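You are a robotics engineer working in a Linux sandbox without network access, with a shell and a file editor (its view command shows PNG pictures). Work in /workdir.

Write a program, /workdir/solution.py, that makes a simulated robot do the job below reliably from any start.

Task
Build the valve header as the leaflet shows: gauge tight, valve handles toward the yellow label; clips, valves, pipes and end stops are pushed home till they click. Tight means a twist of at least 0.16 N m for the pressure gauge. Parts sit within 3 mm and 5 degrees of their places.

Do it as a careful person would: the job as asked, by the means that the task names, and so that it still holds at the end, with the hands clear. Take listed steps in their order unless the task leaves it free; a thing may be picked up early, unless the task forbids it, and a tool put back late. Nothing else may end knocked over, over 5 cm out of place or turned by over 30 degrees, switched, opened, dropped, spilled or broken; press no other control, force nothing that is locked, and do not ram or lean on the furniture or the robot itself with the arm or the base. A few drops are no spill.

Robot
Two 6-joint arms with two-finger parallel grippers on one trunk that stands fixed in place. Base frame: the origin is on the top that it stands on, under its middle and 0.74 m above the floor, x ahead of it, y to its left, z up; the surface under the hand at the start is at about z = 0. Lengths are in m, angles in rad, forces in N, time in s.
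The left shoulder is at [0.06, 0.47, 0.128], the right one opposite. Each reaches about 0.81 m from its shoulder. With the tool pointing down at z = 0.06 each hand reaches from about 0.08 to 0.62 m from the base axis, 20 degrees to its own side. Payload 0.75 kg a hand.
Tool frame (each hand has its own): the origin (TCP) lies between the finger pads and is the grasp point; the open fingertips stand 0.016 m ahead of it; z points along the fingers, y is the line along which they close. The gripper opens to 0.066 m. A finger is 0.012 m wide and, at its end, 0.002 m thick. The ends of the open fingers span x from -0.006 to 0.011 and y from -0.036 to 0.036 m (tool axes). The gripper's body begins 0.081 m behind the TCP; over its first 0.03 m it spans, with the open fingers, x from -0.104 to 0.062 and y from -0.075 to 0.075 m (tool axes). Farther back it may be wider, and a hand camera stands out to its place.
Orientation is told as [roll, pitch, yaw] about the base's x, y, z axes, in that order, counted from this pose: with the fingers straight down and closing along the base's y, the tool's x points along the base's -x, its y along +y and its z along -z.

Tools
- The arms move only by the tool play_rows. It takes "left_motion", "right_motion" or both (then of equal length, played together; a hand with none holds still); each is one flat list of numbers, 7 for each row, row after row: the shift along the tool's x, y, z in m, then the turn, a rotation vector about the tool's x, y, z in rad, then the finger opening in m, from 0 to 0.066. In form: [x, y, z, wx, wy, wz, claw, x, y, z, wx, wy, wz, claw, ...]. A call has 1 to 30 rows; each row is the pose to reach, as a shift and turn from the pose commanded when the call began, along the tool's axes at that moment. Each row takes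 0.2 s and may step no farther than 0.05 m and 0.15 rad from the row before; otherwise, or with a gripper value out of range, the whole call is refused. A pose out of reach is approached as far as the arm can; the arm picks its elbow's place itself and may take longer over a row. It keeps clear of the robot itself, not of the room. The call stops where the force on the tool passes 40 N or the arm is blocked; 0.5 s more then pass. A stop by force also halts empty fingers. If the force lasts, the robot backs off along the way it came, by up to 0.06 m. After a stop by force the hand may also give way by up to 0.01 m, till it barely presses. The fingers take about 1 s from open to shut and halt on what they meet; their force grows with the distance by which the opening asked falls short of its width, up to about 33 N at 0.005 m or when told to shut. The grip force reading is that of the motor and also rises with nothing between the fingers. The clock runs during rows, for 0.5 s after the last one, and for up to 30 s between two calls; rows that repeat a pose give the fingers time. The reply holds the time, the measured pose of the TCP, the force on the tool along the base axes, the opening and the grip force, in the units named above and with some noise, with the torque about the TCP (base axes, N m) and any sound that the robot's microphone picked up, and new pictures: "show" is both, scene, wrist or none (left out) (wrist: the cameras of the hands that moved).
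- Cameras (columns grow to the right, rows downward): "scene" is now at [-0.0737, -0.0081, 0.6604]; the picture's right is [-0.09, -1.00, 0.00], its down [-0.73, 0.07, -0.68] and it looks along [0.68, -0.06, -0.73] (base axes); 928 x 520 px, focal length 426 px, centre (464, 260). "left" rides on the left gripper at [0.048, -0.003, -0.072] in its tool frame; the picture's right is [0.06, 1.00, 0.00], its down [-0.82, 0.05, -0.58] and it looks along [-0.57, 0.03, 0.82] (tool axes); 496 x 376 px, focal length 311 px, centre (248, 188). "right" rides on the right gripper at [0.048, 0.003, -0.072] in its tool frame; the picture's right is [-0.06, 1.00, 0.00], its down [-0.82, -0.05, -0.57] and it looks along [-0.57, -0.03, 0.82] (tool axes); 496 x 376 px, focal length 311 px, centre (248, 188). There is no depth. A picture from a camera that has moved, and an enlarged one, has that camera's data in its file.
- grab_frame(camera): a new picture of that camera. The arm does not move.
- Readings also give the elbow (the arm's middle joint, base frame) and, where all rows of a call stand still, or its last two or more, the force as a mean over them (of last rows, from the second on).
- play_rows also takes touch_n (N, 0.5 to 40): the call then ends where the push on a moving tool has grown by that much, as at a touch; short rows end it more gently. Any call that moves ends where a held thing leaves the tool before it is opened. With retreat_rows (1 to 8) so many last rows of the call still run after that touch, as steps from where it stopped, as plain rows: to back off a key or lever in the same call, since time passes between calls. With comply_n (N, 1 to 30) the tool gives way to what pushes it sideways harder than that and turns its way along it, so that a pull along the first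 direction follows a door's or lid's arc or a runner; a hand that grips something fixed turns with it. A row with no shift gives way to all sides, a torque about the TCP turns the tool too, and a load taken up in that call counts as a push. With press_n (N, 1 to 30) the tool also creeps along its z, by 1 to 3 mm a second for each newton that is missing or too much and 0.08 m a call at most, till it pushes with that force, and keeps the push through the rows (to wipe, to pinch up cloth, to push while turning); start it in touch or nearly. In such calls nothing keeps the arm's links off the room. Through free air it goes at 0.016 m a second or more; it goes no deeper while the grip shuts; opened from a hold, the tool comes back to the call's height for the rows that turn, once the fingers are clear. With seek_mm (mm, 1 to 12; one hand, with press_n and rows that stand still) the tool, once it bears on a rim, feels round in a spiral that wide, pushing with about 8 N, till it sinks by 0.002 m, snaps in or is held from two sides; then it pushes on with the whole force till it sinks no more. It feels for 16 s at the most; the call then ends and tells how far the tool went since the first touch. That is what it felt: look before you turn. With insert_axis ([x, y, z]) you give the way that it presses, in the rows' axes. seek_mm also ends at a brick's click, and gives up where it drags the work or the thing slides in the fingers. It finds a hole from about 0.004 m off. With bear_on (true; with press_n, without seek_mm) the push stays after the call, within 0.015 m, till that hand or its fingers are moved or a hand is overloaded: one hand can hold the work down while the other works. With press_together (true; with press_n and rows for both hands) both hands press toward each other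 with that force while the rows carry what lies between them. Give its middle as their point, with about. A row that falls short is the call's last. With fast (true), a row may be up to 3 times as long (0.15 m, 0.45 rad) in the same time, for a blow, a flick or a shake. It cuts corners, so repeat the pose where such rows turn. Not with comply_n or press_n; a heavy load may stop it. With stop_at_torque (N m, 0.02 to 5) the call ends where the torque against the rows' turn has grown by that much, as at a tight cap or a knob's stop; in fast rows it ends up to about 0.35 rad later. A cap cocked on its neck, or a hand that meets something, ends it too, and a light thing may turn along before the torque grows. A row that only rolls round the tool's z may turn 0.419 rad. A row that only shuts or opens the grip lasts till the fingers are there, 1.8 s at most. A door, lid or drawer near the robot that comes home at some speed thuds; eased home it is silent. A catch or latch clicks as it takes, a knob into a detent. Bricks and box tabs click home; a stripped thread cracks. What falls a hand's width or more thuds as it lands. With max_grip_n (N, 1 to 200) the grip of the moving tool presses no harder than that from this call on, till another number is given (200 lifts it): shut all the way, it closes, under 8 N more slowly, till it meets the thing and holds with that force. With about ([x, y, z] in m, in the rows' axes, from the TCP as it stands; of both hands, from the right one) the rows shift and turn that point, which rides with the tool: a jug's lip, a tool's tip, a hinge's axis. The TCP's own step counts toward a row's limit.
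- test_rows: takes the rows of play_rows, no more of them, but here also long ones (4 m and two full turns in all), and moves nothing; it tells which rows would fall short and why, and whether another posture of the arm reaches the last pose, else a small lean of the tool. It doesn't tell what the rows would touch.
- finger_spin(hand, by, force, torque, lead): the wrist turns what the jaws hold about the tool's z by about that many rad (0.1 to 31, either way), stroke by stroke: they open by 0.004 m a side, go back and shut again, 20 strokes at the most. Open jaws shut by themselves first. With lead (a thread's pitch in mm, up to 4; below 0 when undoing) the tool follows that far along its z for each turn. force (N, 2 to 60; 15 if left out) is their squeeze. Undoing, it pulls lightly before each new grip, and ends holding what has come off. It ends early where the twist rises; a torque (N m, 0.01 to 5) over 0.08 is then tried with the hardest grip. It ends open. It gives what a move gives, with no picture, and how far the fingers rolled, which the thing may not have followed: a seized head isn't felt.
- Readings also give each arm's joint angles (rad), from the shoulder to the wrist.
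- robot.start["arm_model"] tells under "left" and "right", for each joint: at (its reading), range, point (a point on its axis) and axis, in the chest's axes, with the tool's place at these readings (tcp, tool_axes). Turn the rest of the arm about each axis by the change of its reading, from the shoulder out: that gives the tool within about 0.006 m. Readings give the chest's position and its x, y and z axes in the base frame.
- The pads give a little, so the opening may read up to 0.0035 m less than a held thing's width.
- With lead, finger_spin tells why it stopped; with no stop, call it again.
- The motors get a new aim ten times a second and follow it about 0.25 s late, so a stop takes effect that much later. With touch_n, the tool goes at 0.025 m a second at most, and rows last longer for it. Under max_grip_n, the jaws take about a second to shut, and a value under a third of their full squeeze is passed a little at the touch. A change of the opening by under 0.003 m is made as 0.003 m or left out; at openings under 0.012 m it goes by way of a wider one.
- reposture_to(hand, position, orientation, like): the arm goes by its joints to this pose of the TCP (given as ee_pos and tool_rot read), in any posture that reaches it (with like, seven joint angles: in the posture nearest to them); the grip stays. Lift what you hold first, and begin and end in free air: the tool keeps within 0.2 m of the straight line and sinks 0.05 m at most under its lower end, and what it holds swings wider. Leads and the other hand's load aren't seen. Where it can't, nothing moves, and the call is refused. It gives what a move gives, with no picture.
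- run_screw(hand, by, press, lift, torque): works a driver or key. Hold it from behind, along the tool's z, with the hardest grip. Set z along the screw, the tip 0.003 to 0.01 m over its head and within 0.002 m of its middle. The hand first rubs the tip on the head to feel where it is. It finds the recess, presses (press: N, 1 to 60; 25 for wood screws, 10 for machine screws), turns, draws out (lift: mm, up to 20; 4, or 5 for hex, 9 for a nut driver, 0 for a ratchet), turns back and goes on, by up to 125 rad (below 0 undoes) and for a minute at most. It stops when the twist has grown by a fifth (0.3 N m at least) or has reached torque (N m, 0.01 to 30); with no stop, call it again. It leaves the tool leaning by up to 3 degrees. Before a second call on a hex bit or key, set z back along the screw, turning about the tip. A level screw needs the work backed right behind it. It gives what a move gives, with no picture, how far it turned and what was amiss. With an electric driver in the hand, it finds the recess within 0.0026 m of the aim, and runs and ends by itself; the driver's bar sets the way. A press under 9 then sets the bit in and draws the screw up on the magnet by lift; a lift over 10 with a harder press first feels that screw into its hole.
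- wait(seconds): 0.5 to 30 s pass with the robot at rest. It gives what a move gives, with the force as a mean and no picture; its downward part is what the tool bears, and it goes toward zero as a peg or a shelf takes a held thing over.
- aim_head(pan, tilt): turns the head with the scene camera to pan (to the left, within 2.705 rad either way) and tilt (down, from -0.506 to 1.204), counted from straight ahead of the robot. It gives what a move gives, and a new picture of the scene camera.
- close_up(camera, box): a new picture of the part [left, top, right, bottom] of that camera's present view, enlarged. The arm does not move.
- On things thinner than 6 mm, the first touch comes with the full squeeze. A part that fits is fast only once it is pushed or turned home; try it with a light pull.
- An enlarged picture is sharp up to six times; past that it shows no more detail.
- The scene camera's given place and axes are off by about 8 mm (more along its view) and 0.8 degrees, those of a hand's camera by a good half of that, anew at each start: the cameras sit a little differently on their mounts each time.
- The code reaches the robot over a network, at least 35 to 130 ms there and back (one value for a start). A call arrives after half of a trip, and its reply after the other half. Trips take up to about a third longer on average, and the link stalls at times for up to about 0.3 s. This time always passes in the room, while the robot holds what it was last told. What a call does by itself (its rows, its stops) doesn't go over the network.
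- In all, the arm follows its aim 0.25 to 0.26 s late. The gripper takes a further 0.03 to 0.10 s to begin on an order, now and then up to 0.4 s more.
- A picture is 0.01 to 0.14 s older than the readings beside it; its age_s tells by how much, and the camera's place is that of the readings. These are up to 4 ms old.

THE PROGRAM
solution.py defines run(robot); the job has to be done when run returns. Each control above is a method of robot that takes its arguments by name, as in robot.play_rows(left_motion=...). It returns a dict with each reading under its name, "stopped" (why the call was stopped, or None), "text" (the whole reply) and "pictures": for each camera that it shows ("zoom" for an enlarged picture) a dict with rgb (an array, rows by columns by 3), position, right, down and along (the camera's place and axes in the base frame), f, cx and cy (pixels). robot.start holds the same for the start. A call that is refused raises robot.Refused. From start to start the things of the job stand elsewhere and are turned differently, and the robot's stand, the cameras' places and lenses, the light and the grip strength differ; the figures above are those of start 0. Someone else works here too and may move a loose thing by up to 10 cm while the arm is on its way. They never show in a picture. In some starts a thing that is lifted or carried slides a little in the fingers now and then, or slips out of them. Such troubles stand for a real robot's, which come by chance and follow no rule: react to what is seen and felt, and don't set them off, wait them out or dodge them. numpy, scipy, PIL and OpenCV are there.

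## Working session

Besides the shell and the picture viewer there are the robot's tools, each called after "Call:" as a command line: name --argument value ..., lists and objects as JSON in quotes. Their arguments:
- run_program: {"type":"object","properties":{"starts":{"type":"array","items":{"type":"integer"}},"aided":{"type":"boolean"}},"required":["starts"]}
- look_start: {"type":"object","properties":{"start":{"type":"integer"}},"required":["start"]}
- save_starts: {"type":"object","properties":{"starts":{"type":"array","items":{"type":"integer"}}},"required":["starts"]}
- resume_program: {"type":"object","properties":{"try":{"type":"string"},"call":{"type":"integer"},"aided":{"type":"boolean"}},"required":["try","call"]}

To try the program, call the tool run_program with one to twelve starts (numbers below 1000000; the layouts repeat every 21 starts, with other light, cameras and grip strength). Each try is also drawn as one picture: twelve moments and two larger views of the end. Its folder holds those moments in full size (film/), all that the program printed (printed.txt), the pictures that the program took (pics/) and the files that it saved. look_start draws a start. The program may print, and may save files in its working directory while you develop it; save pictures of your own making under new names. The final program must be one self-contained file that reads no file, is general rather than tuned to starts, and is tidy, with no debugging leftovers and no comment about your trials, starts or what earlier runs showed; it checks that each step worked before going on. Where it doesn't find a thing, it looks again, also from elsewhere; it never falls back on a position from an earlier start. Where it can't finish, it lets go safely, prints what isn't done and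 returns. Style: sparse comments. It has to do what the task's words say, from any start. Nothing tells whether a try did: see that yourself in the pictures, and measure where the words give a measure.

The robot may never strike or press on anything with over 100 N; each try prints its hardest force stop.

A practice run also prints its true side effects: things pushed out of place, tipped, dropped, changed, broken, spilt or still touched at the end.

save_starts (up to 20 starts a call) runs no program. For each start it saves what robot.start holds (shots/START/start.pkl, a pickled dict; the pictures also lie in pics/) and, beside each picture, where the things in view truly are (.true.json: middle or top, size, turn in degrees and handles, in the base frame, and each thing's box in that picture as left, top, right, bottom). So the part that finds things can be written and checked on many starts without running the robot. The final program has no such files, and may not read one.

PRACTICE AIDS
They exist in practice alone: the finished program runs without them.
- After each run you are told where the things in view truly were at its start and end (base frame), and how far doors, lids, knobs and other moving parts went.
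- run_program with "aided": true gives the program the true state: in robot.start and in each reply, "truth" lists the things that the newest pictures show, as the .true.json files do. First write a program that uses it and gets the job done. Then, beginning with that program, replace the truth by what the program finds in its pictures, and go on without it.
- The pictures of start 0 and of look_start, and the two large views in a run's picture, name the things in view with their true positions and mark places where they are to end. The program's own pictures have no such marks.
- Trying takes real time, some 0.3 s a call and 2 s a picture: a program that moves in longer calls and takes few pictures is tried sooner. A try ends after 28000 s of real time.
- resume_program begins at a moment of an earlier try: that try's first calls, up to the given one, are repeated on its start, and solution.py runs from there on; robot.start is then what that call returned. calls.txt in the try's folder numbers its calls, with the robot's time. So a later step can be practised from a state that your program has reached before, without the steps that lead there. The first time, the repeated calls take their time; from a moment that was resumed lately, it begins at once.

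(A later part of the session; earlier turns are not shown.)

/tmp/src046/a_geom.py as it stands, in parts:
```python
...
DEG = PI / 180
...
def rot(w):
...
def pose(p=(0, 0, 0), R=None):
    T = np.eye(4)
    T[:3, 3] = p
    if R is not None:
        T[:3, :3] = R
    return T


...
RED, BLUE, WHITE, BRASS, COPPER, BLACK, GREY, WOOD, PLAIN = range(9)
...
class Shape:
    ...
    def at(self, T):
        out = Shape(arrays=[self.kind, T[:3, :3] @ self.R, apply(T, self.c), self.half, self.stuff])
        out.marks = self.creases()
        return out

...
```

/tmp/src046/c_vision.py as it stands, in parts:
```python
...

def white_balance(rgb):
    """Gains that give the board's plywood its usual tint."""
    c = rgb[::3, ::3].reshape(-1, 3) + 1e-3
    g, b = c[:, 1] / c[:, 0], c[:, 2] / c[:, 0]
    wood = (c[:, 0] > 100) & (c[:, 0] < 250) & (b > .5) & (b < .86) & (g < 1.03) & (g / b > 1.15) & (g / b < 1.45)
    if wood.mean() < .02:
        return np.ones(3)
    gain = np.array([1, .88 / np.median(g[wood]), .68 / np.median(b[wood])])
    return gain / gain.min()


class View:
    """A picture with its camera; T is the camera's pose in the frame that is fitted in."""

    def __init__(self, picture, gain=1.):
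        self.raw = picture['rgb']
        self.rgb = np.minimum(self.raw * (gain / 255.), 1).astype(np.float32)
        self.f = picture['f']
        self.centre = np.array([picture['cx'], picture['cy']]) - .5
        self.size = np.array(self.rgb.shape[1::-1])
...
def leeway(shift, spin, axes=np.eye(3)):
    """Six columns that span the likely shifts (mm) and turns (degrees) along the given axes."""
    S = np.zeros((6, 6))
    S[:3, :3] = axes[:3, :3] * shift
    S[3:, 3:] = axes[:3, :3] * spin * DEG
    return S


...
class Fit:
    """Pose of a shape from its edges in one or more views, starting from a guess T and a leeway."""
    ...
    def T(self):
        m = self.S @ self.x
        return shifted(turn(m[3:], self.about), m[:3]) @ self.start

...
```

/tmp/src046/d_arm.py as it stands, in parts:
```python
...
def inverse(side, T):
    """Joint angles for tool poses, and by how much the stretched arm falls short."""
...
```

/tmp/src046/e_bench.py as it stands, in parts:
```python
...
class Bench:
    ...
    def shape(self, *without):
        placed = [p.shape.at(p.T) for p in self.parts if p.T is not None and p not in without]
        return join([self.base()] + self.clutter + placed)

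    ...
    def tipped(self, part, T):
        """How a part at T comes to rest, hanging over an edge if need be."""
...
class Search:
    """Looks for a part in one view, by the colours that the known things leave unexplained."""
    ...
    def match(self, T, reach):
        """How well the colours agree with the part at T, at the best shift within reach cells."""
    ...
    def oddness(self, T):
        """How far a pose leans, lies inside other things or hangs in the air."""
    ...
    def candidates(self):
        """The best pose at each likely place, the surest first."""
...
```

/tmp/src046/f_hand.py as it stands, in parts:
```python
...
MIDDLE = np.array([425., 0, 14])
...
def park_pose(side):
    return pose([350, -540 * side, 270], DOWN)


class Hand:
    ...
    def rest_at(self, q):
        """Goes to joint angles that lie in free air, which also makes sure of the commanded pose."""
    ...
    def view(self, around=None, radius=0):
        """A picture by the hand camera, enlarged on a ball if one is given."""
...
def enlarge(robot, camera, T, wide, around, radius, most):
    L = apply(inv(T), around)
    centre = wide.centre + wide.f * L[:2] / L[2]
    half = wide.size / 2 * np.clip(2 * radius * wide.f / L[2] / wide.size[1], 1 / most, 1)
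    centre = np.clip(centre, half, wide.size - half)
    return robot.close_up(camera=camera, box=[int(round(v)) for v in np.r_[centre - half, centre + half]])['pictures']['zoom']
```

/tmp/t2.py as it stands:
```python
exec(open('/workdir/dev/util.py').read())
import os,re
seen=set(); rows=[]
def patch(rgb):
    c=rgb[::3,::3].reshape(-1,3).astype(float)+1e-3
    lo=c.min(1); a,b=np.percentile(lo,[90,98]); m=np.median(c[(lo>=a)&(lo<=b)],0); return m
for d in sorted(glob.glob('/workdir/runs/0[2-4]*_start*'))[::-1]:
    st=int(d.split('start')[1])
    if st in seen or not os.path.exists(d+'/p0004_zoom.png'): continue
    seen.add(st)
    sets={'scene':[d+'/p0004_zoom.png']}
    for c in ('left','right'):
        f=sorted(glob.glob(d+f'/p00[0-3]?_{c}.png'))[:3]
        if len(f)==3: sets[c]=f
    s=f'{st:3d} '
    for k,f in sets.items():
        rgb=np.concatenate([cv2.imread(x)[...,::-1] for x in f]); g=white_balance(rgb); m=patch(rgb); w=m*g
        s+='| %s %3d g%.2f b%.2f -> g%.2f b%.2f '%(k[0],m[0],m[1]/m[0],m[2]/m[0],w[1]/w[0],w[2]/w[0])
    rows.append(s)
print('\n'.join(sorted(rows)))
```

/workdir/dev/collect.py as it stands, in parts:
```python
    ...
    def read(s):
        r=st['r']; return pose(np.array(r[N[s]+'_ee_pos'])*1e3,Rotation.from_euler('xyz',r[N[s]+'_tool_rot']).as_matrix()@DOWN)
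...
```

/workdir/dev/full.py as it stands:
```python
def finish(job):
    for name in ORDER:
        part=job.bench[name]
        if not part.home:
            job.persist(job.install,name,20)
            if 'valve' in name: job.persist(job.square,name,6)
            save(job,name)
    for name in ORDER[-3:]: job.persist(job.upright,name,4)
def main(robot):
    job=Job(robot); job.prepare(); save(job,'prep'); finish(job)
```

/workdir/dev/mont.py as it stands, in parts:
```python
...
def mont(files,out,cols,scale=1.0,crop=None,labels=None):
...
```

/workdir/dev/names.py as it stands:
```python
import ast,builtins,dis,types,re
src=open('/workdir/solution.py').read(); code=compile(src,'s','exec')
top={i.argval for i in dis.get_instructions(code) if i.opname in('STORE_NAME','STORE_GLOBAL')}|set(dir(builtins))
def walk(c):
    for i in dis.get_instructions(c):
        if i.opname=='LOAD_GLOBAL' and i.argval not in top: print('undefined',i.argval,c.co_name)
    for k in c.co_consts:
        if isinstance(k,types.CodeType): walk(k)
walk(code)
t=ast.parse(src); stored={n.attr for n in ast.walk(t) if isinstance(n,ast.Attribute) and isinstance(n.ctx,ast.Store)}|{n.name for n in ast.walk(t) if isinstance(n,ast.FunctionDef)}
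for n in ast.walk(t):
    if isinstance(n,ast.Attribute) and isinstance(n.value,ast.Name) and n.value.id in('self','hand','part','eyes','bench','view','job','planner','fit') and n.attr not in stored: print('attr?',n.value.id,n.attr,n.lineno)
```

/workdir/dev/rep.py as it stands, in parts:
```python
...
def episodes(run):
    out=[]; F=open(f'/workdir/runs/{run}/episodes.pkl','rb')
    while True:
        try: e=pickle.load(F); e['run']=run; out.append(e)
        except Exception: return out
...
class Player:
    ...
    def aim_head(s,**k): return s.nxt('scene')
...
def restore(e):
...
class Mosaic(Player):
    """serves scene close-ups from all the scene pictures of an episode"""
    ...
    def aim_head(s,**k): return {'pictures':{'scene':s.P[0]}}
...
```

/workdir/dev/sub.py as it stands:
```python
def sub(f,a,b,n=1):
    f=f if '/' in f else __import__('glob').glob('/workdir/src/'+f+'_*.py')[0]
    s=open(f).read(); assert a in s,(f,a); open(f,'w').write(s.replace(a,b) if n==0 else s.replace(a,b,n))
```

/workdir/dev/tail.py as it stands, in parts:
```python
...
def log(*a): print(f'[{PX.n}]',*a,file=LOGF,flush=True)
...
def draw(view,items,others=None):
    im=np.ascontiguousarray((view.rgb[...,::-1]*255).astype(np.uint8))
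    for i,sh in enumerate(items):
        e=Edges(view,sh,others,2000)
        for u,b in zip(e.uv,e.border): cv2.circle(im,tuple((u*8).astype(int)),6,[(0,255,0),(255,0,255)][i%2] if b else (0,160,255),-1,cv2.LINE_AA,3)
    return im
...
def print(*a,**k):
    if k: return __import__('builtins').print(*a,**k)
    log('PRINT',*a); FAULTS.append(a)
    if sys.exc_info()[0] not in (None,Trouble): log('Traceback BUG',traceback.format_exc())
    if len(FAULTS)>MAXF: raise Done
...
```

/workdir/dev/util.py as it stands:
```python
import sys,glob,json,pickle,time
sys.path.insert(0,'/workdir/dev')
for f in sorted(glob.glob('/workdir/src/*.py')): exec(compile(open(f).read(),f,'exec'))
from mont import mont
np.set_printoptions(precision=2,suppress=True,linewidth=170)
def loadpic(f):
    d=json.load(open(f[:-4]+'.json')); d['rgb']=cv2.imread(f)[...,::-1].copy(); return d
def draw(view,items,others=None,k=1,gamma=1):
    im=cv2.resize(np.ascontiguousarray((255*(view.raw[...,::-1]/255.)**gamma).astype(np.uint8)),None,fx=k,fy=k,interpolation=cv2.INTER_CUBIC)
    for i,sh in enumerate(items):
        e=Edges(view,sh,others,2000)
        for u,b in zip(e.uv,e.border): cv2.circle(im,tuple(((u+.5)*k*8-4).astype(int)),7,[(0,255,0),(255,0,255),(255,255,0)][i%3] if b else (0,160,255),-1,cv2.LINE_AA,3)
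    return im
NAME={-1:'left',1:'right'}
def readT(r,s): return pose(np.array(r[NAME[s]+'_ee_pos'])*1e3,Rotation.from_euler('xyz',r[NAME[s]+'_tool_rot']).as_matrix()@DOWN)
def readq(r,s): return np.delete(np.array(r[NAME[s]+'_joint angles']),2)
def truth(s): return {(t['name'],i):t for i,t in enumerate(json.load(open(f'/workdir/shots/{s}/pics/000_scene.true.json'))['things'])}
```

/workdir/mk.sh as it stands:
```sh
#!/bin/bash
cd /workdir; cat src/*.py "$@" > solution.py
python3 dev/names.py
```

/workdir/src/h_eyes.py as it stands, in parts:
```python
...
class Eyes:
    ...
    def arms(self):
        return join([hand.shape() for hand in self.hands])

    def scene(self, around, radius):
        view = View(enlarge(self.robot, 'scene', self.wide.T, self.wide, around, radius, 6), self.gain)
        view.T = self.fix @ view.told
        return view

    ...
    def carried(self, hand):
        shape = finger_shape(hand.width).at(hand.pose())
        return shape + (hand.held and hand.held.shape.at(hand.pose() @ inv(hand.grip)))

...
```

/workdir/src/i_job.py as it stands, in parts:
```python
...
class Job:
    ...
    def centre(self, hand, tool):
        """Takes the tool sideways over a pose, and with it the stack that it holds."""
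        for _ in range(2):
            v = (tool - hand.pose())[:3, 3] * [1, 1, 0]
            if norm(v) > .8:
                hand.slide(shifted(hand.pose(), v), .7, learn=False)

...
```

View /workdir/view/m.png

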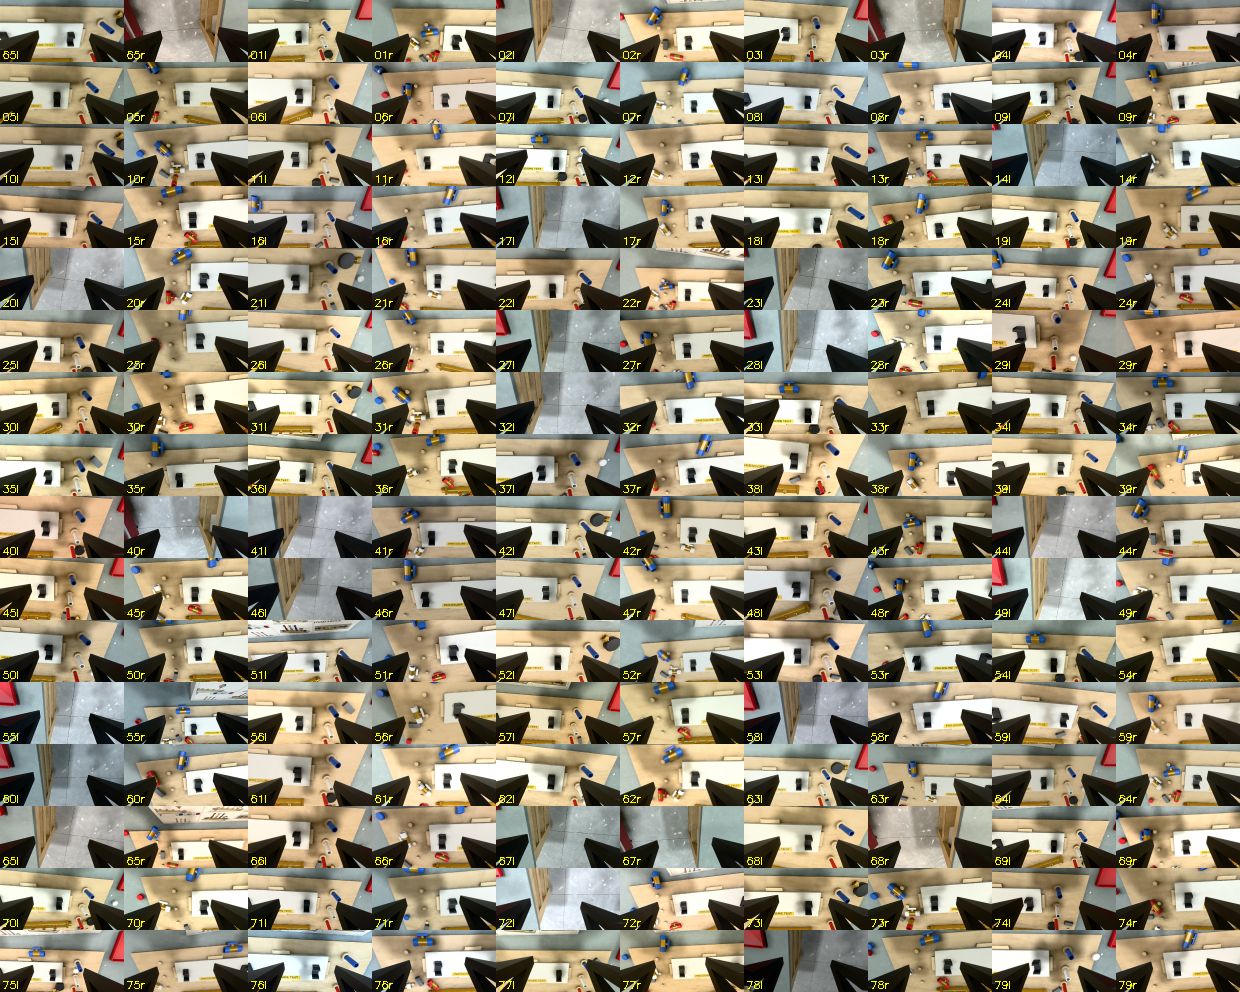

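```bash
cd /workdir; cat > dev/x.py <<'E'
def main(robot):
    job=Job(robot)
    for hand in job.hands: hand.rest_at(inverse(hand.side, park_pose(hand.side))[0])
    for tilt in (.85,.72,.6,.5,1.):
        wide=View(robot.aim_head(pan=0,tilt=tilt)['pictures']['scene'])
        z=enlarge(robot,'scene',wide.T,wide,MIDDLE,120,6)['rgb']
        log(tilt,wide.raw.mean(),np.median(z.reshape(-1,3),0),(z.max(-1)>250).mean())
E
./mk.sh dev/tail.py dev/full.py dev/x.py
```

```text
(no output)
```

Call:
run_program --starts '[1061,1057,1060,1059]'

```text
start 1061: the program ran to its end; ended at 12 s after 12 calls; force stops 0; side effects: none; picture: runs/052_start1061/film.png
truly, at the start (base frame, m): brass header middle [0.575, 0.041, 0.039], turned 90.0 degrees; saddle clip middle [0.628, -0.052, 0.024], turned -66.0 degrees; saddle clip middle [0.621, 0.339, 0.024], turned -77.0 degrees; pressure gauge middle [0.538, 0.333, 0.025], turned 28.0 degrees; red push-fit valve middle [0.602, -0.174, 0.024], turned 118.0 degrees; white push-fit valve middle [0.48, -0.161, 0.024], turned 126.0 degrees; blue push-fit valve middle [0.328, -0.076, 0.024], turned -155.0 degrees; red pipe length middle [0.52, 0.285, 0.057], turned 90.0 degrees; white pipe length middle [0.445, 0.285, 0.057], turned 90.0 degrees; blue pipe length middle [0.37, 0.285, 0.057], turned 90.0 degrees; red end stop middle [0.611, -0.265, 0.025], turned 134.0 degrees; white end stop middle [0.512, 0.412, 0.011], turned -117.0 degrees; blue end stop middle [0.301, -0.275, 0.011], turned 138.0 degrees; leaflet middle [0.172, 0.04, 0.133], turned 90.0 degrees; header mount middle [0.425, 0.05, 0.042], turned 90.0 degrees; valve header board middle [0.485, 0.05, 0.016], turned 90.0 degrees
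truly, at the end (base frame, m): brass header middle [0.575, 0.041, 0.039], turned 90.0 degrees; saddle clip middle [0.628, -0.052, 0.024], turned -66.0 degrees; saddle clip middle [0.621, 0.339, 0.024], turned -77.0 degrees; pressure gauge middle [0.538, 0.333, 0.025], turned 28.0 degrees; red push-fit valve middle [0.602, -0.174, 0.024], turned 118.0 degrees; white push-fit valve middle [0.48, -0.161, 0.024], turned 126.0 degrees; blue push-fit valve middle [0.328, -0.076, 0.024], turned -155.0 degrees; red pipe length middle [0.52, 0.285, 0.057], turned 90.0 degrees; white pipe length middle [0.445, 0.285, 0.057], turned 90.0 degrees; blue pipe length middle [0.37, 0.285, 0.057], turned 90.0 degrees; red end stop middle [0.611, -0.265, 0.025], turned 134.0 degrees; white end stop middle [0.512, 0.412, 0.011], turned -117.0 degrees; blue end stop middle [0.301, -0.275, 0.011], turned 138.0 degrees; scrap tray middle [0.3, 0.495, 0.013], turned 90.0 degrees

start 1057: the program ran to its end; ended at 12 s after 12 calls; force stops 0; side effects: none; picture: runs/052_start1057/film.png
truly, at the start (base frame, m): brass header middle [0.575, 0.041, 0.039], turned 90.0 degrees; saddle clip middle [0.631, 0.023, 0.024], turned -148.0 degrees; saddle clip middle [0.542, 0.342, 0.024], turned -68.0 degrees; pressure gauge middle [0.6, 0.36, 0.049], turned 90.0 degrees; red push-fit valve middle [0.522, -0.081, 0.024], turned 134.0 degrees; white push-fit valve middle [0.462, -0.255, 0.024], turned -157.0 degrees; blue push-fit valve middle [0.329, -0.136, 0.024], turned -170.0 degrees; red pipe length middle [0.52, 0.285, 0.057], turned 90.0 degrees; white pipe length middle [0.445, 0.285, 0.057], turned 90.0 degrees; blue pipe length middle [0.37, 0.285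, 0.057], turned 90.0 degrees; red end stop middle [0.368, -0.379, 0.012], turned 167.0 degrees; white end stop middle [0.47, 0.389, 0.025], turned -104.0 degrees; blue end stop middle [0.344, -0.357, 0.011], turned -168.0 degrees; leaflet middle [0.19, 0.029, 0.133], turned 89.0 degrees; header mount middle [0.425, 0.05, 0.042], turned 90.0 degrees; valve header board middle [0.485, 0.05, 0.016], turned 90.0 degrees
truly, at the end (base frame, m): brass header middle [0.575, 0.041, 0.039], turned 90.0 degrees; saddle clip middle [0.631, 0.023, 0.024], turned -148.0 degrees; saddle clip middle [0.542, 0.342, 0.024], turned -68.0 degrees; pressure gauge middle [0.6, 0.36, 0.049], turned 90.0 degrees; red push-fit valve middle [0.522, -0.081, 0.024], turned 134.0 degrees; white push-fit valve middle [0.462, -0.255, 0.024], turned -157.0 degrees; blue push-fit valve middle [0.329, -0.136, 0.024], turned -170.0 degrees; red pipe length middle [0.52, 0.285, 0.057], turned 90.0 degrees; white pipe length middle [0.445, 0.285, 0.057], turned 90.0 degrees; blue pipe length middle [0.37, 0.285, 0.057], turned 90.0 degrees; red end stop middle [0.368, -0.379, 0.012], turned 167.0 degrees; white end stop middle [0.47, 0.389, 0.025], turned -104.0 degrees; blue end stop middle [0.344, -0.357, 0.011], turned -168.0 degrees; scrap tray middle [0.3, 0.495, 0.013], turned 90.0 degrees

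start 1060: the program ran to its end; ended at 11 s after 12 calls; force stops 0; side effects: none; picture: runs/052_start1060/film.png
truly, at the start (base frame, m): brass header middle [0.629, -0.014, 0.039], turned -99.0 degrees; saddle clip middle [0.452, -0.242, 0.024], turned -57.0 degrees; saddle clip middle [0.599, 0.246, 0.024], turned 175.0 degrees; pressure gauge middle [0.585, 0.19, 0.025], turned -117.0 degrees; red push-fit valve middle [0.387, -0.255, 0.024], turned -75.0 degrees; white push-fit valve middle [0.561, -0.248, 0.024], turned 127.0 degrees; blue push-fit valve middle [0.331, -0.124, 0.024], turned 80.0 degrees; red pipe length middle [0.52, 0.285, 0.057], turned 90.0 degrees; white pipe length middle [0.445, 0.285, 0.057], turned 90.0 degrees; blue pipe length middle [0.37, 0.285, 0.057], turned 90.0 degrees; red end stop middle [0.445, -0.313, 0.011], turned -26.0 degrees; white end stop middle [0.53, 0.378, 0.025], turned -107.0 degrees; blue end stop middle [0.253, -0.349, 0.012], turned -41.0 degrees; leaflet middle [0.173, 0.05, 0.133], turned 93.0 degrees; header mount middle [0.425, 0.05, 0.042], turned 90.0 degrees; scrap tray middle [0.3, 0.495, 0.013], turned 90.0 degrees
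truly, at the end (base frame, m): brass header middle [0.629, -0.014, 0.039], turned -99.0 degrees; saddle clip middle [0.452, -0.242, 0.024], turned -57.0 degrees; saddle clip middle [0.599, 0.246, 0.024], turned 175.0 degrees; pressure gauge middle [0.585, 0.19, 0.025], turned -117.0 degrees; red push-fit valve middle [0.387, -0.255, 0.024], turned -75.0 degrees; white push-fit valve middle [0.561, -0.248, 0.024], turned 127.0 degrees; blue push-fit valve middle [0.331, -0.124, 0.024], turned 80.0 degrees; red pipe length middle [0.52, 0.285, 0.057], turned 90.0 degrees; white pipe length middle [0.445, 0.285, 0.057], turned 90.0 degrees; blue pipe length middle [0.37, 0.285, 0.057], turned 90.0 degrees; red end stop middle [0.445, -0.313, 0.011], turned -26.0 degrees; white end stop middle [0.53, 0.378, 0.025], turned -107.0 degrees; blue end stop middle [0.253, -0.349, 0.012], turned -41.0 degrees; scrap tray middle [0.3, 0.495, 0.013], turned 90.0 degrees

start 1059: the program ran to its end; ended at 12 s after 12 calls; force stops 0; side effects: none; picture: runs/052_start1059/film.png
truly, at the start (base frame, m): brass header middle [0.575, 0.041, 0.039], turned 90.0 degrees; saddle clip middle [0.629, -0.025, 0.024], turned 75.0 degrees; saddle clip middle [0.52, 0.179, 0.024], turned -150.0 degrees; pressure gauge middle [0.57, 0.3, 0.025], turned 107.0 degrees; red push-fit valve middle [0.621, -0.248, 0.024], turned -136.0 degrees; white push-fit valve middle [0.466, -0.235, 0.024], turned -63.0 degrees; blue push-fit valve middle [0.364, -0.211, 0.024], turned 75.0 degrees; red pipe length middle [0.52, 0.285, 0.057], turned 90.0 degrees; white pipe length middle [0.445, 0.285, 0.057], turned 90.0 degrees; blue pipe length middle [0.37, 0.285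, 0.057], turned 90.0 degrees; red end stop middle [0.677, -0.085, 0.011], turned 165.0 degrees; white end stop middle [0.497, 0.422, 0.011], turned -18.0 degrees; blue end stop middle [0.487, -0.314, 0.011], turned -172.0 degrees; header mount middle [0.425, 0.05, 0.042], turned 90.0 degrees; leaflet middle [0.175, 0.009, 0.133], turned 89.0 degrees; valve header board middle [0.485, 0.05, 0.016], turned 90.0 degrees
truly, at the end (base frame, m): brass header middle [0.575, 0.041, 0.039], turned 90.0 degrees; saddle clip middle [0.629, -0.025, 0.024], turned 75.0 degrees; saddle clip middle [0.52, 0.179, 0.024], turned -150.0 degrees; pressure gauge middle [0.57, 0.3, 0.025], turned 107.0 degrees; red push-fit valve middle [0.621, -0.248, 0.024], turned -136.0 degrees; white push-fit valve middle [0.466, -0.235, 0.024], turned -63.0 degrees; blue push-fit valve middle [0.364, -0.211, 0.024], turned 75.0 degrees; red pipe length middle [0.52, 0.285, 0.057], turned 90.0 degrees; white pipe length middle [0.445, 0.285, 0.057], turned 90.0 degrees; blue pipe length middle [0.37, 0.285, 0.057], turned 90.0 degrees; red end stop middle [0.677, -0.085, 0.011], turned 165.0 degrees; white end stop middle [0.497, 0.422, 0.011], turned -18.0 degrees; blue end stop middle [0.487, -0.314, 0.011], turned -172.0 degrees; scrap tray middle [0.3, 0.495, 0.013], turned 90.0 degrees
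```

```bash
cd /workdir; cat runs/048_*/log.txt; python3 dev/mont.py view/m.png 4 0.55 runs/048_start1061/p00{03,04,05,06,07,08,09,10}_*.png
```

```text
cat: 'runs/048_*/log.txt': No such file or directory
Traceback (most recent call last):
  File "/workdir/dev/mont.py", line 20, in <module>
    mont(sys.argv[4:],sys.argv[1],int(sys.argv[2]),float(sys.argv[3]))
    ~~~~^^^^^^^^^^^^^^^^^^^^^^^^^^^^^^^^^^^^^^^^^^^^^^^^^^^^^^^^^^^^^^
  File "/workdir/dev/mont.py", line 13, in mont
    h=max(i.shape[0] for i in ims); w=max(i.shape[1] for i in ims)
ValueError: max() iterable argument is empty
```

View /workdir/view/m.png

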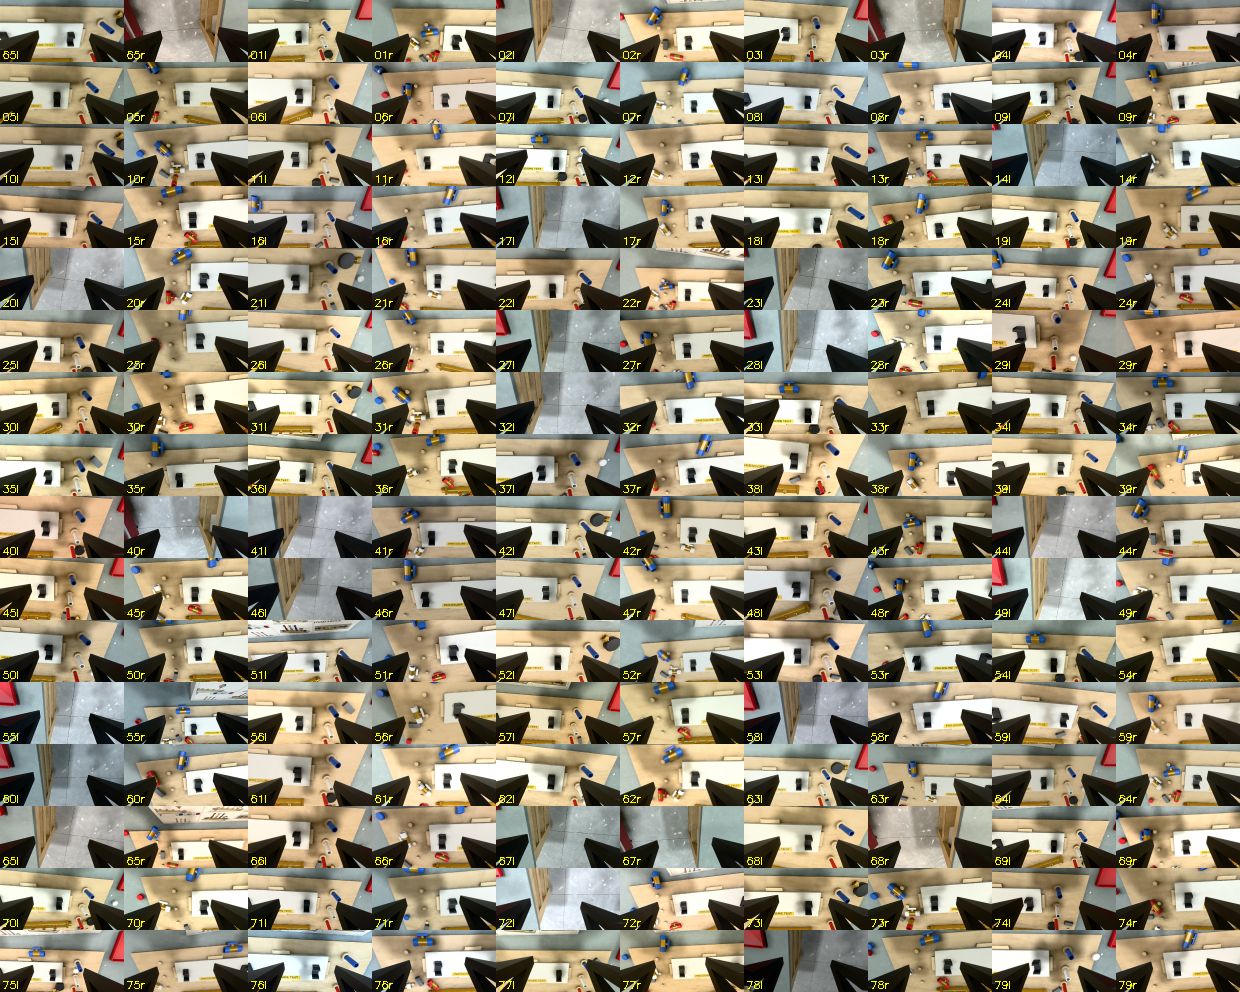

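```bash
cd /workdir; cat runs/052_*/log.txt; python3 dev/mont.py view/m.png 4 0.55 runs/052_start1061/p00{03,04,05,06,07,08,09,10}_*.png
```

```text
[4] 0.85 133.76239155061893 [240. 197. 135.] 0.3679625331564987
[6] 0.72 135.12368479221928 [240. 197. 134.] 0.36635444297082226
[8] 0.6 138.31006645114942 [241. 198. 134.] 0.37321369363395224
[10] 0.5 145.22861336759505 [243. 199. 135.] 0.3922434515915119
[12] 1.0 137.64516398651637 [237. 194. 134.] 0.33637889588859415
[12] END t=12 real=12 robot=11
[4] 0.85 153.39590102785147 [251. 215. 175.] 0.5078974635278515
[6] 0.72 155.33047772988505 [252. 216. 175.] 0.5216325431034483
[8] 0.6 163.0633005912909 [253. 218. 175.] 0.5428216180371352
[10] 0.5 170.144002127542 [253. 220. 175.] 0.5678672082228117
[12] 1.0 157.51336759504863 [252. 216. 175.] 0.5167398872679045
[12] END t=11 real=13 robot=12
[4] 0.85 85.8838016688771 [146. 131. 102.] 0.0
[6] 0.72 88.09650129862953 [145. 131. 101.] 0.0
[8] 0.6 92.09572350243148 [145. 131. 101.] 0.0
[10] 0.5 94.98077959217507 [145. 131. 101.] 0.0
[12] 1.0 89.83462436450044 [144. 129. 101.] 0.0
[12] END t=10 real=12 robot=11
[4] 0.85 192.79004821507516 [254. 254. 218.] 0.7164083222811671
[6] 0.72 192.38654191534042 [254. 254. 218.] 0.727801724137931
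[8] 0.6 196.8058417606101 [254. 254. 217.] 0.7543393567639257
[10] 0.5 198.11049126878868 [254. 254. 218.] 0.7865239555702918
[12] 1.0 195.97523624005305 [254. 254. 217.] 0.7023313163129974
[12] END t=11 real=12 robot=11
```

View /workdir/view/m.png

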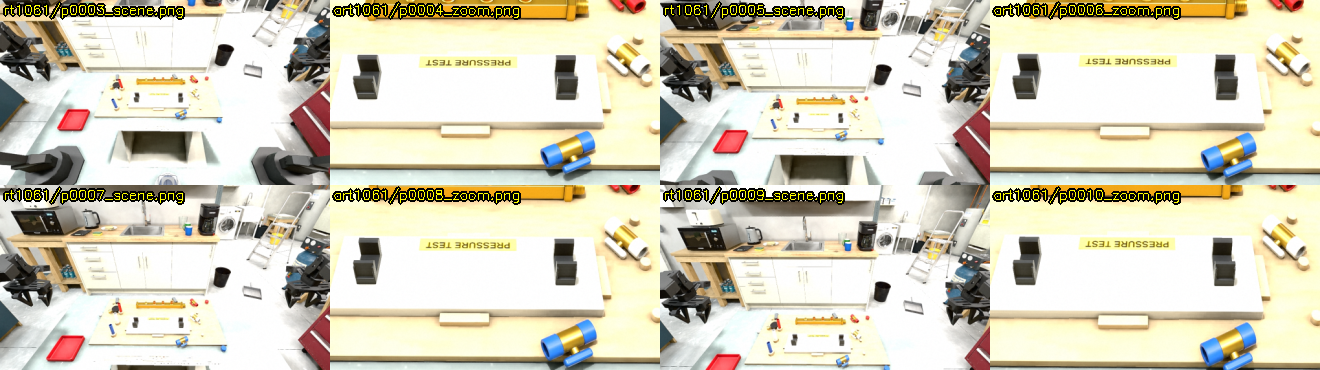

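```bash
cd /workdir; cat > /tmp/e.py <<'E'
exec(open('dev/sub.py').read())
s=open('src/c_vision.py').read()
a=s.index('def white_balance'); b=s.index('class View')
s=s[:a]+'''def white_balance(rgb):
    """Gains that make the palest things about white, and then give the board's plywood its usual tint."""
    c = rgb[::3, ::3].reshape(-1, 3) + 1e-3
    gain = np.array([1, 1, .95]) / np.median(c[c.min(1) >= np.percentile(c.min(1), 90)], 0)
    r, g, b = (c * gain).T
    g, b = g / r, b / r
    wood = (r > .4) & (c.max(1) < 250) & (b > .5) & (b < .86) & (g < 1.03) & (g / b > 1.15) & (g / b < 1.45)
    if wood.mean() > .02:
        gain *= [1, .88 / np.median(g[wood]), .68 / np.median(b[wood])]
    return gain / gain.min()


'''+s[b:]
open('src/c_vision.py','w').write(s)
E
python3 /tmp/e.py; sed -i "s#runs/0\[2-4\]\*_start#runs/0[2-5]*_start#" /tmp/t2.py; python3 /tmp/t2.py | cut -c1-120 | awk 'NR%3==0 || /^ 65|^10/'; grep -E "plan|PRINT|inspect second|put|SAVED|second clip" runs/047_start88/log.txt | cut -c1-170 | sed -n '1,70p'
```

```text
 44 | s 255 g1.00 b0.98 -> g0.99 b0.95 | l 254 g1.00 b0.97 -> g0.98 b0.93 | r 217 g1.06 b1.07 -> g1.00 b0.94 
 47 | s 239 g1.04 b1.03 -> g0.98 b0.92 | l 219 g1.08 b1.05 -> g0.98 b0.91 | r 241 g1.03 b1.00 -> g0.99 b0.94 
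 50 | s 234 g0.99 b0.95 -> g1.00 b0.95 | l 238 g0.98 b0.92 -> g0.97 b0.91 | r 197 g1.03 b1.00 -> g1.00 b0.96 
 53 | s 241 g1.00 b0.95 -> g0.99 b0.94 | l 253 g1.00 b0.96 -> g0.99 b0.94 | r 232 g1.03 b1.02 -> g1.00 b0.95 
 56 | s 241 g1.01 b0.98 -> g1.00 b0.96 | l 249 g0.96 b0.91 -> g1.00 b0.92 | r 239 g1.04 b1.00 -> g1.00 b0.95 
 59 | s 240 g1.00 b0.96 -> g1.00 b0.95 | l 252 g1.00 b0.96 -> g0.99 b0.94 | r 215 g1.00 b0.94 -> g1.00 b0.96 
 62 | s 243 g1.05 b1.05 -> g0.96 b0.90 | l 255 g1.00 b1.00 -> g0.96 b0.92 | r 254 g1.00 b0.94 -> g1.03 b0.99 
 65 | s 255 g0.82 b0.68 -> g1.01 b0.98 
 68 | s 242 g1.00 b0.92 -> g1.00 b0.97 | l 212 g0.98 b0.90 -> g1.00 b0.96 | r 203 g0.99 b0.89 -> g1.00 b0.96 
 77 | s 232 g0.99 b0.91 -> g1.00 b0.96 | l 246 g0.99 b0.92 -> g0.99 b0.95 | r 229 g1.00 b0.96 -> g1.00 b0.96 
 83 | s 255 g0.96 b0.84 -> g1.05 b1.01 | l 237 g0.97 b0.88 -> g0.99 b0.94 | r 218 g1.02 b0.96 -> g1.01 b0.97 
 98 | s 255 g1.00 b1.00 -> g0.96 b0.93 | l 209 g1.03 b1.01 -> g0.99 b0.94 | r 209 g1.05 b1.04 -> g0.98 b0.93 
1057 | s 255 g1.00 b0.87 -> g1.07 b1.07 
1059 | s 255 g1.00 b0.99 -> g1.04 b1.03 
1060 | s 179 g1.02 b0.98 -> g1.00 b0.96 
1061 | s 255 g1.00 b1.00 -> g0.97 b0.92 
[16]   inspect second clip 2 None False
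[23]   inspect second clip 1 None False
[23]   second clip False
[37] SAVED prep 37  t=65 real=100 robot=41
[37] plan header left w 15.8 firm False cost 8.8 z [ 6.6 -2.1 -7.2] at [564.8  53.5  32. ] [ 0. 56.  0.] 3s
[56]   inspect second clip 2 None False
[59]   inspect second clip 1 None False
[59] plan header left w 15.8 firm True cost 7.7 z [ 6.6 -1.9 -7.2] at [556.1  98.8  31.4] False 2s
[71]  put True [420.7  57.5  57.5] z [ 6.7 -1.6 -7.2] 0s
[89]   inspect second clip 3 None False
[92]   inspect second clip 1 None False
[92] SAVED header 92 true[425.  40.  66.] 90.0 0 t=155 real=213 robot=113
[92] plan first clip left w 45.0 firm True cost 0.0 z [ -0.    0.2 -10. ] at [559.6 328.1  26.4] False 2s
[103]  put True [422.  182.8  58.5] z [ -0.    0.1 -10. ] 0s
[135]   inspect second clip 3 None False
[138]   inspect second clip 1 None False
[138] SAVED first clip 138 true[426. 174.  68.] 90.0 0 t=230 real=309 robot=194
[142]   inspect second clip 1 right False
[146]   inspect second clip 2 right False
[151]   inspect second clip 1 left False
[155]   inspect second clip 2 left False
[157]   inspect second clip 0 left False
[159]   inspect second clip 0 left False
[163]   inspect second clip 2 left False
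[165]   inspect second clip 0 left False
[170]   inspect second clip 1 right False
[172]   inspect second clip 0 right False
[174]   inspect second clip 0 right False
[177]   inspect second clip 1 right (array([ 284. , -183.1,   12.6]), array([ 3.3,  1.2, -9.4]))
[177] plan second clip right w 45.0 firm False cost 14.7 z [-0.6 -3.1 -9.5] at [ 284.  -183.1   12.6] False 2s
[180]   spot second clip False
[180] PRINT second clip: the second clip is not to be seen
[187]   inspect second clip 4 None False
[190]   inspect second clip 1 None False
[193]   inspect second clip 1 right False
[196]   inspect second clip 1 right (array([ 626. , -171.3,   20.6]), array([ -0. ,   0.1, -10. ]))
[196] plan red stop right w 24 firm True cost 1.7 z [ 2.   2.  -9.6] at [ 629.5 -240.8   24.6] False 17s
[207]  put True [ 519.9 -400.1   -0.3] z [ 2.4  1.4 -9.6] 0s
[215] plan white valve right w 37.3 firm True cost 0.0 z [ -0.3   0.2 -10. ] at [ 484.2 -229.9   26.2] False 15s
[226]  put True [ 419.6 -335.9   12.8] z [ -0.3   0.3 -10. ] 0s
[234] plan red valve right w 37.3 firm True cost 7.9 z [ 5.1  6.1 -6.1] at [617.    5.5  26.5] False 24s
[245]  put True [ 319.8 -316.1   12.8] z [ 5.2  5.9 -6.1] 0s
[253] plan blue stop right w 24 firm True cost 0.0 z [  0.    0.3 -10. ] at [ 485.4 -308.8   12.3] False 21s
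[264]  put True [ 480.4 -229.    26.9] z [  0.    0.5 -10. ] 0s
[272] plan blue stop right w 24 firm True cost 0.0 z [  0.    0.5 -10. ] at [ 479.5 -238.4   27.4] False 24s
[282]  put True [ 400.4 -149.    26.1] z [  0.    0.1 -10. ] 0s
[290] plan blue stop right w 24 firm True cost 1.2 z [ 0.2  4.8 -8.8] at [ 401.8 -159.5   25.2] False 18s
[301]  put True [ 480.4 -229.    26.5] z [ 0.2  4.9 -8.7] 0s
[309] plan blue stop right w 24 firm True cost 1.6 z [-0.1 -3.6 -9.3] at [ 479.2 -239.7   25.9] False 47s
[321]  put True [ 460.4 -449.    12.7] z [-0.1 -3.5 -9.4] 0s
[329] plan red stop right w 24 firm True cost 0.4 z [-0.5  1.8 -9.8] at [ 522.8 -399.6   12.7] False 33s
[339]  put True [ 480.1 -240.2   13.7] z [-0.9  1.5 -9.8] 0s
[347] plan red stop right w 24 firm True cost 1.3 z [-3.5  6.  -7.2] at [ 481.2 -241.1   25.2] False 21s
[358]  put True [ 400.1 -240.1   13.6] z [-3.6  6.  -7.1] 0s
[366] plan red stop right w 24 firm True cost 1.5 z [  0.1  -0.  -10. ] at [ 400.2 -239.3   27. ] False 32s
[376]  put True [ 519.9 -339.9   -0.3] z [  0.  -0. -10.] 0s
[384] plan red stop right w 24 firm True cost 1.9 z [  0.2  -0.8 -10. ] at [ 520.1 -339.6   12.5] False 27s
[394]  put True [ 479.9 -239.9   13.7] z [  0.2  -0.8 -10. ] 0s
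[402] plan red stop right w 24 firm True cost 1.9 z [  0.4  -0.7 -10. ] at [ 480.9 -239.7   26.2] False 22s
[413]  put True [ 519.9 -339.9   -0.3] z [  0.3  -0.8 -10. ] 0s
[421] plan red stop right w 24 firm True cost 1.8 z [ 3.2 -3.2 -8.9] at [ 519.1 -340.2   11.1] False 22s
[431]  put True [ 480.  -239.7   13.9] z [ 0.1 -4.4 -9. ] 0s
[439] plan red stop right w 24 firm True cost 2.4 z [ 0.  -2.6 -9.6] at [ 479.7 -239.9   25.5] False 26s
[451]  put True [ 520.  -340.    -0.5] z [-0.7 -2.8 -9.6] 0s
[459] plan red stop right w 24 firm True cost 2.8 z [-0.  -2.9 -9.6] at [ 520.2 -340.9   11.9] False 22s
[470]  put True [ 400.2 -160.1   13.7] z [ 3.6 -1.  -9.3] 0s
[478] plan red stop right w 24 firm True cost 3.0 z [-1.2  1.2 -9.9] at [ 398.9 -160.6   25. ] False 20s
[488]  put True [ 480.  -240.1   13.7] z [-0.5  1.7 -9.8] 0s
[496] plan red stop right w 24 firm True cost 3.2 z [-0.   2.8 -9.6] at [ 482.1 -237.4   25.5] False 26s
[506]  put True [ 520.  -340.1   -0.4] z [ 0.8  2.7 -9.6] 0s
```

```bash
cd /workdir; ls runs/047_start88/p001[3-7]* runs/047_start88/p014[0-6]* runs/047_start88/p019[1-6]*; python3 dev/mont.py view/m.png 3 0.9 runs/047_start88/p0015_zoom.png runs/047_start88/p0016_zoom.png runs/047_start88/p014[0-2]_*.png runs/047_start88/p019[2-6]_*.png
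```

```text
runs/047_start88/p0013_zoom.png
runs/047_start88/p0014_zoom.png
runs/047_start88/p0015_zoom.png
runs/047_start88/p0016_zoom.png
runs/047_start88/p0017_zoom.png
runs/047_start88/p0141_right.png
runs/047_start88/p0142_zoom.png
runs/047_start88/p0144_right.png
runs/047_start88/p0145_zoom.png
runs/047_start88/p0146_zoom.png
runs/047_start88/p0192_right.png
runs/047_start88/p0193_zoom.png
runs/047_start88/p0195_right.png
runs/047_start88/p0196_zoom.png
```

View /workdir/view/m.png

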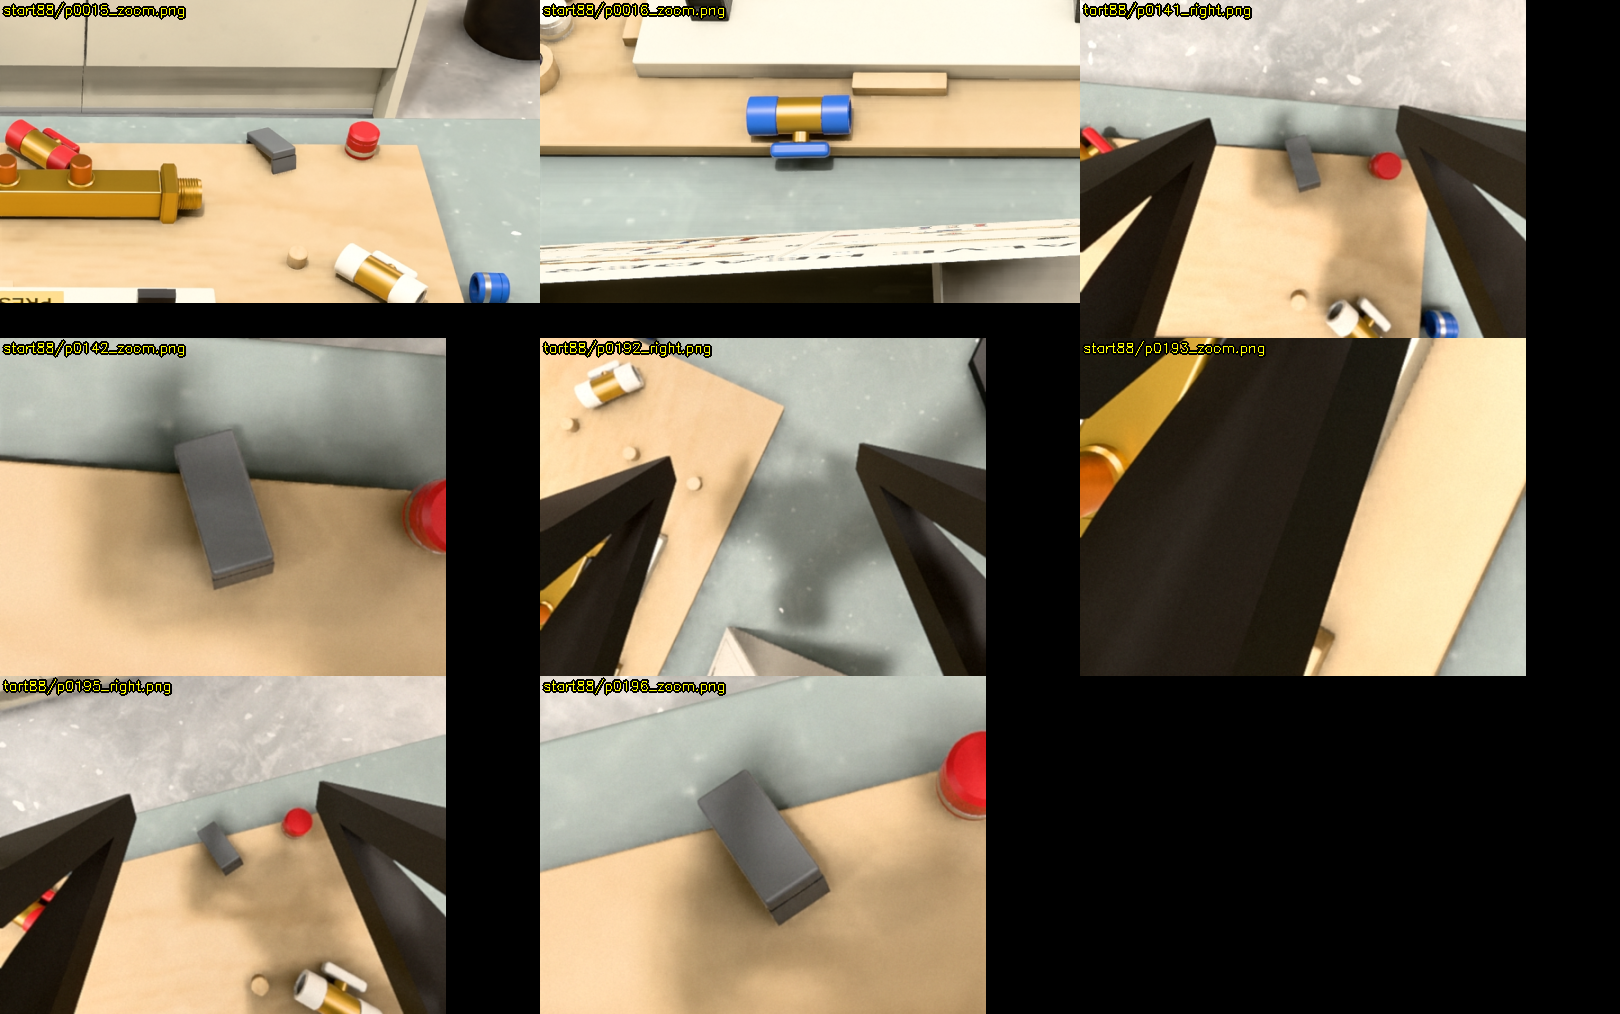

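```bash
cd /workdir; cat > /tmp/t3.py <<'E'
exec(open('/workdir/dev/rep.py').read())
run='047_start88'
ims=[]
for n,f in ((142,'p0142_zoom.png'),(196,'p0196_zoom.png'),(56,None)):
    e=[x for x in episodes(run) if x['n']>=n and x['name'] in('inspect','survey')][0]
    job,a,k=restore(e)
    part=job.bench['second clip']
    if f:
        hand=a[2]; T0=a[1][0]; view=hand.view(part.centre(T0),part.radius+25); hidden=job.eyes.carried(hand)
    else:
        job.robot=job.eyes.robot=Mosaic(e,dict(f=job.eyes.wide.f,centre=job.eyes.wide.centre)); view=job.eyes.scene(np.array([626,-170,20.]),part.radius+25); hidden=job.eyes.arms(); T0=pose([626,-170,8])
    s=Search(view,job.bench,part,hidden,part.centre(T0))
    print(e['n'],'cand',[(round(sc,2),part.centre(T),T[:3,2]) for sc,T in s.candidates()])
    Tt=job.bench.tipped(part,pose([625,-170,14],rot(20*DEG*Z)))
    print('tipped',part.centre(Tt),Tt[:3,2])
    for _ in range(2):
        fit=Fit([view],part.shape,Tt,leeway([3,3,1],[4,4,7]),s.known,part.middle,tries=300)
        print(' true: fit %.2f match %.2f x2 %.1f odd %.2f'%(fit.score,s.match(fit.T,0)[0],fit.x@fit.x,s.oddness(fit.T)),part.centre(fit.T),fit.T[:3,2],'expl',fit.explained)
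    ims+= [cv2.resize(draw(view,[part.shape.at(fit.T)]),(496,376)),cv2.resize(cv2.cvtColor((view.stuff[GREY]*255).astype(np.uint8),cv2.COLOR_GRAY2BGR),(496,376))]
mont(ims,'/workdir/view/m.png',2,.8)
E
python3 /tmp/t3.py
```

```text
142 cand [(np.float64(0.47), array([ 630.3 , -170.93,   20.42]), array([ 0., -0., -1.]))]
tipped [ 625. -170.   26.] [0. 0. 1.]
 true: fit 0.20 match 0.47 x2 2.2 odd 0.00 [ 629.33 -170.1    26.03] [0.02 0.01 1.  ] expl 3.3458297403941955
 true: fit 0.20 match 0.45 x2 2.6 odd 0.00 [ 629.71 -170.78   26.11] [ 0. -0.  1.] expl 2.987326713932195
196 cand [(np.float64(0.5), array([ 625.89, -170.85,   20.77]), array([ 0.  ,  0.01, -1.  ]))]
tipped [ 625. -170.   26.] [0. 0. 1.]
 true: fit 0.24 match 0.47 x2 1.2 odd 0.00 [ 626.37 -170.79   26.28] [-0.05 -0.03  1.  ] expl 4.302855564627624
 true: fit 0.24 match 0.46 x2 0.4 odd 0.00 [ 626.28 -170.79   26.27] [-0.01 -0.02  1.  ] expl 3.601049397703264
59 cand [(np.float64(0.37), array([ 623.64, -165.94,   26.05]), array([0.01, 0.  , 1.  ]))]
tipped [ 625. -170.   26.] [0. 0. 1.]
 true: fit 0.21 match 0.40 x2 2.5 odd 0.06 [ 624.9  -169.1    25.96] [0.08 0.07 0.99] expl 1.8566472922352522
 true: fit 0.17 match 0.39 x2 1.6 odd 0.02 [ 625.1  -168.59   25.97] [0.06 0.06 1.  ] expl 1.2077815539662409
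```

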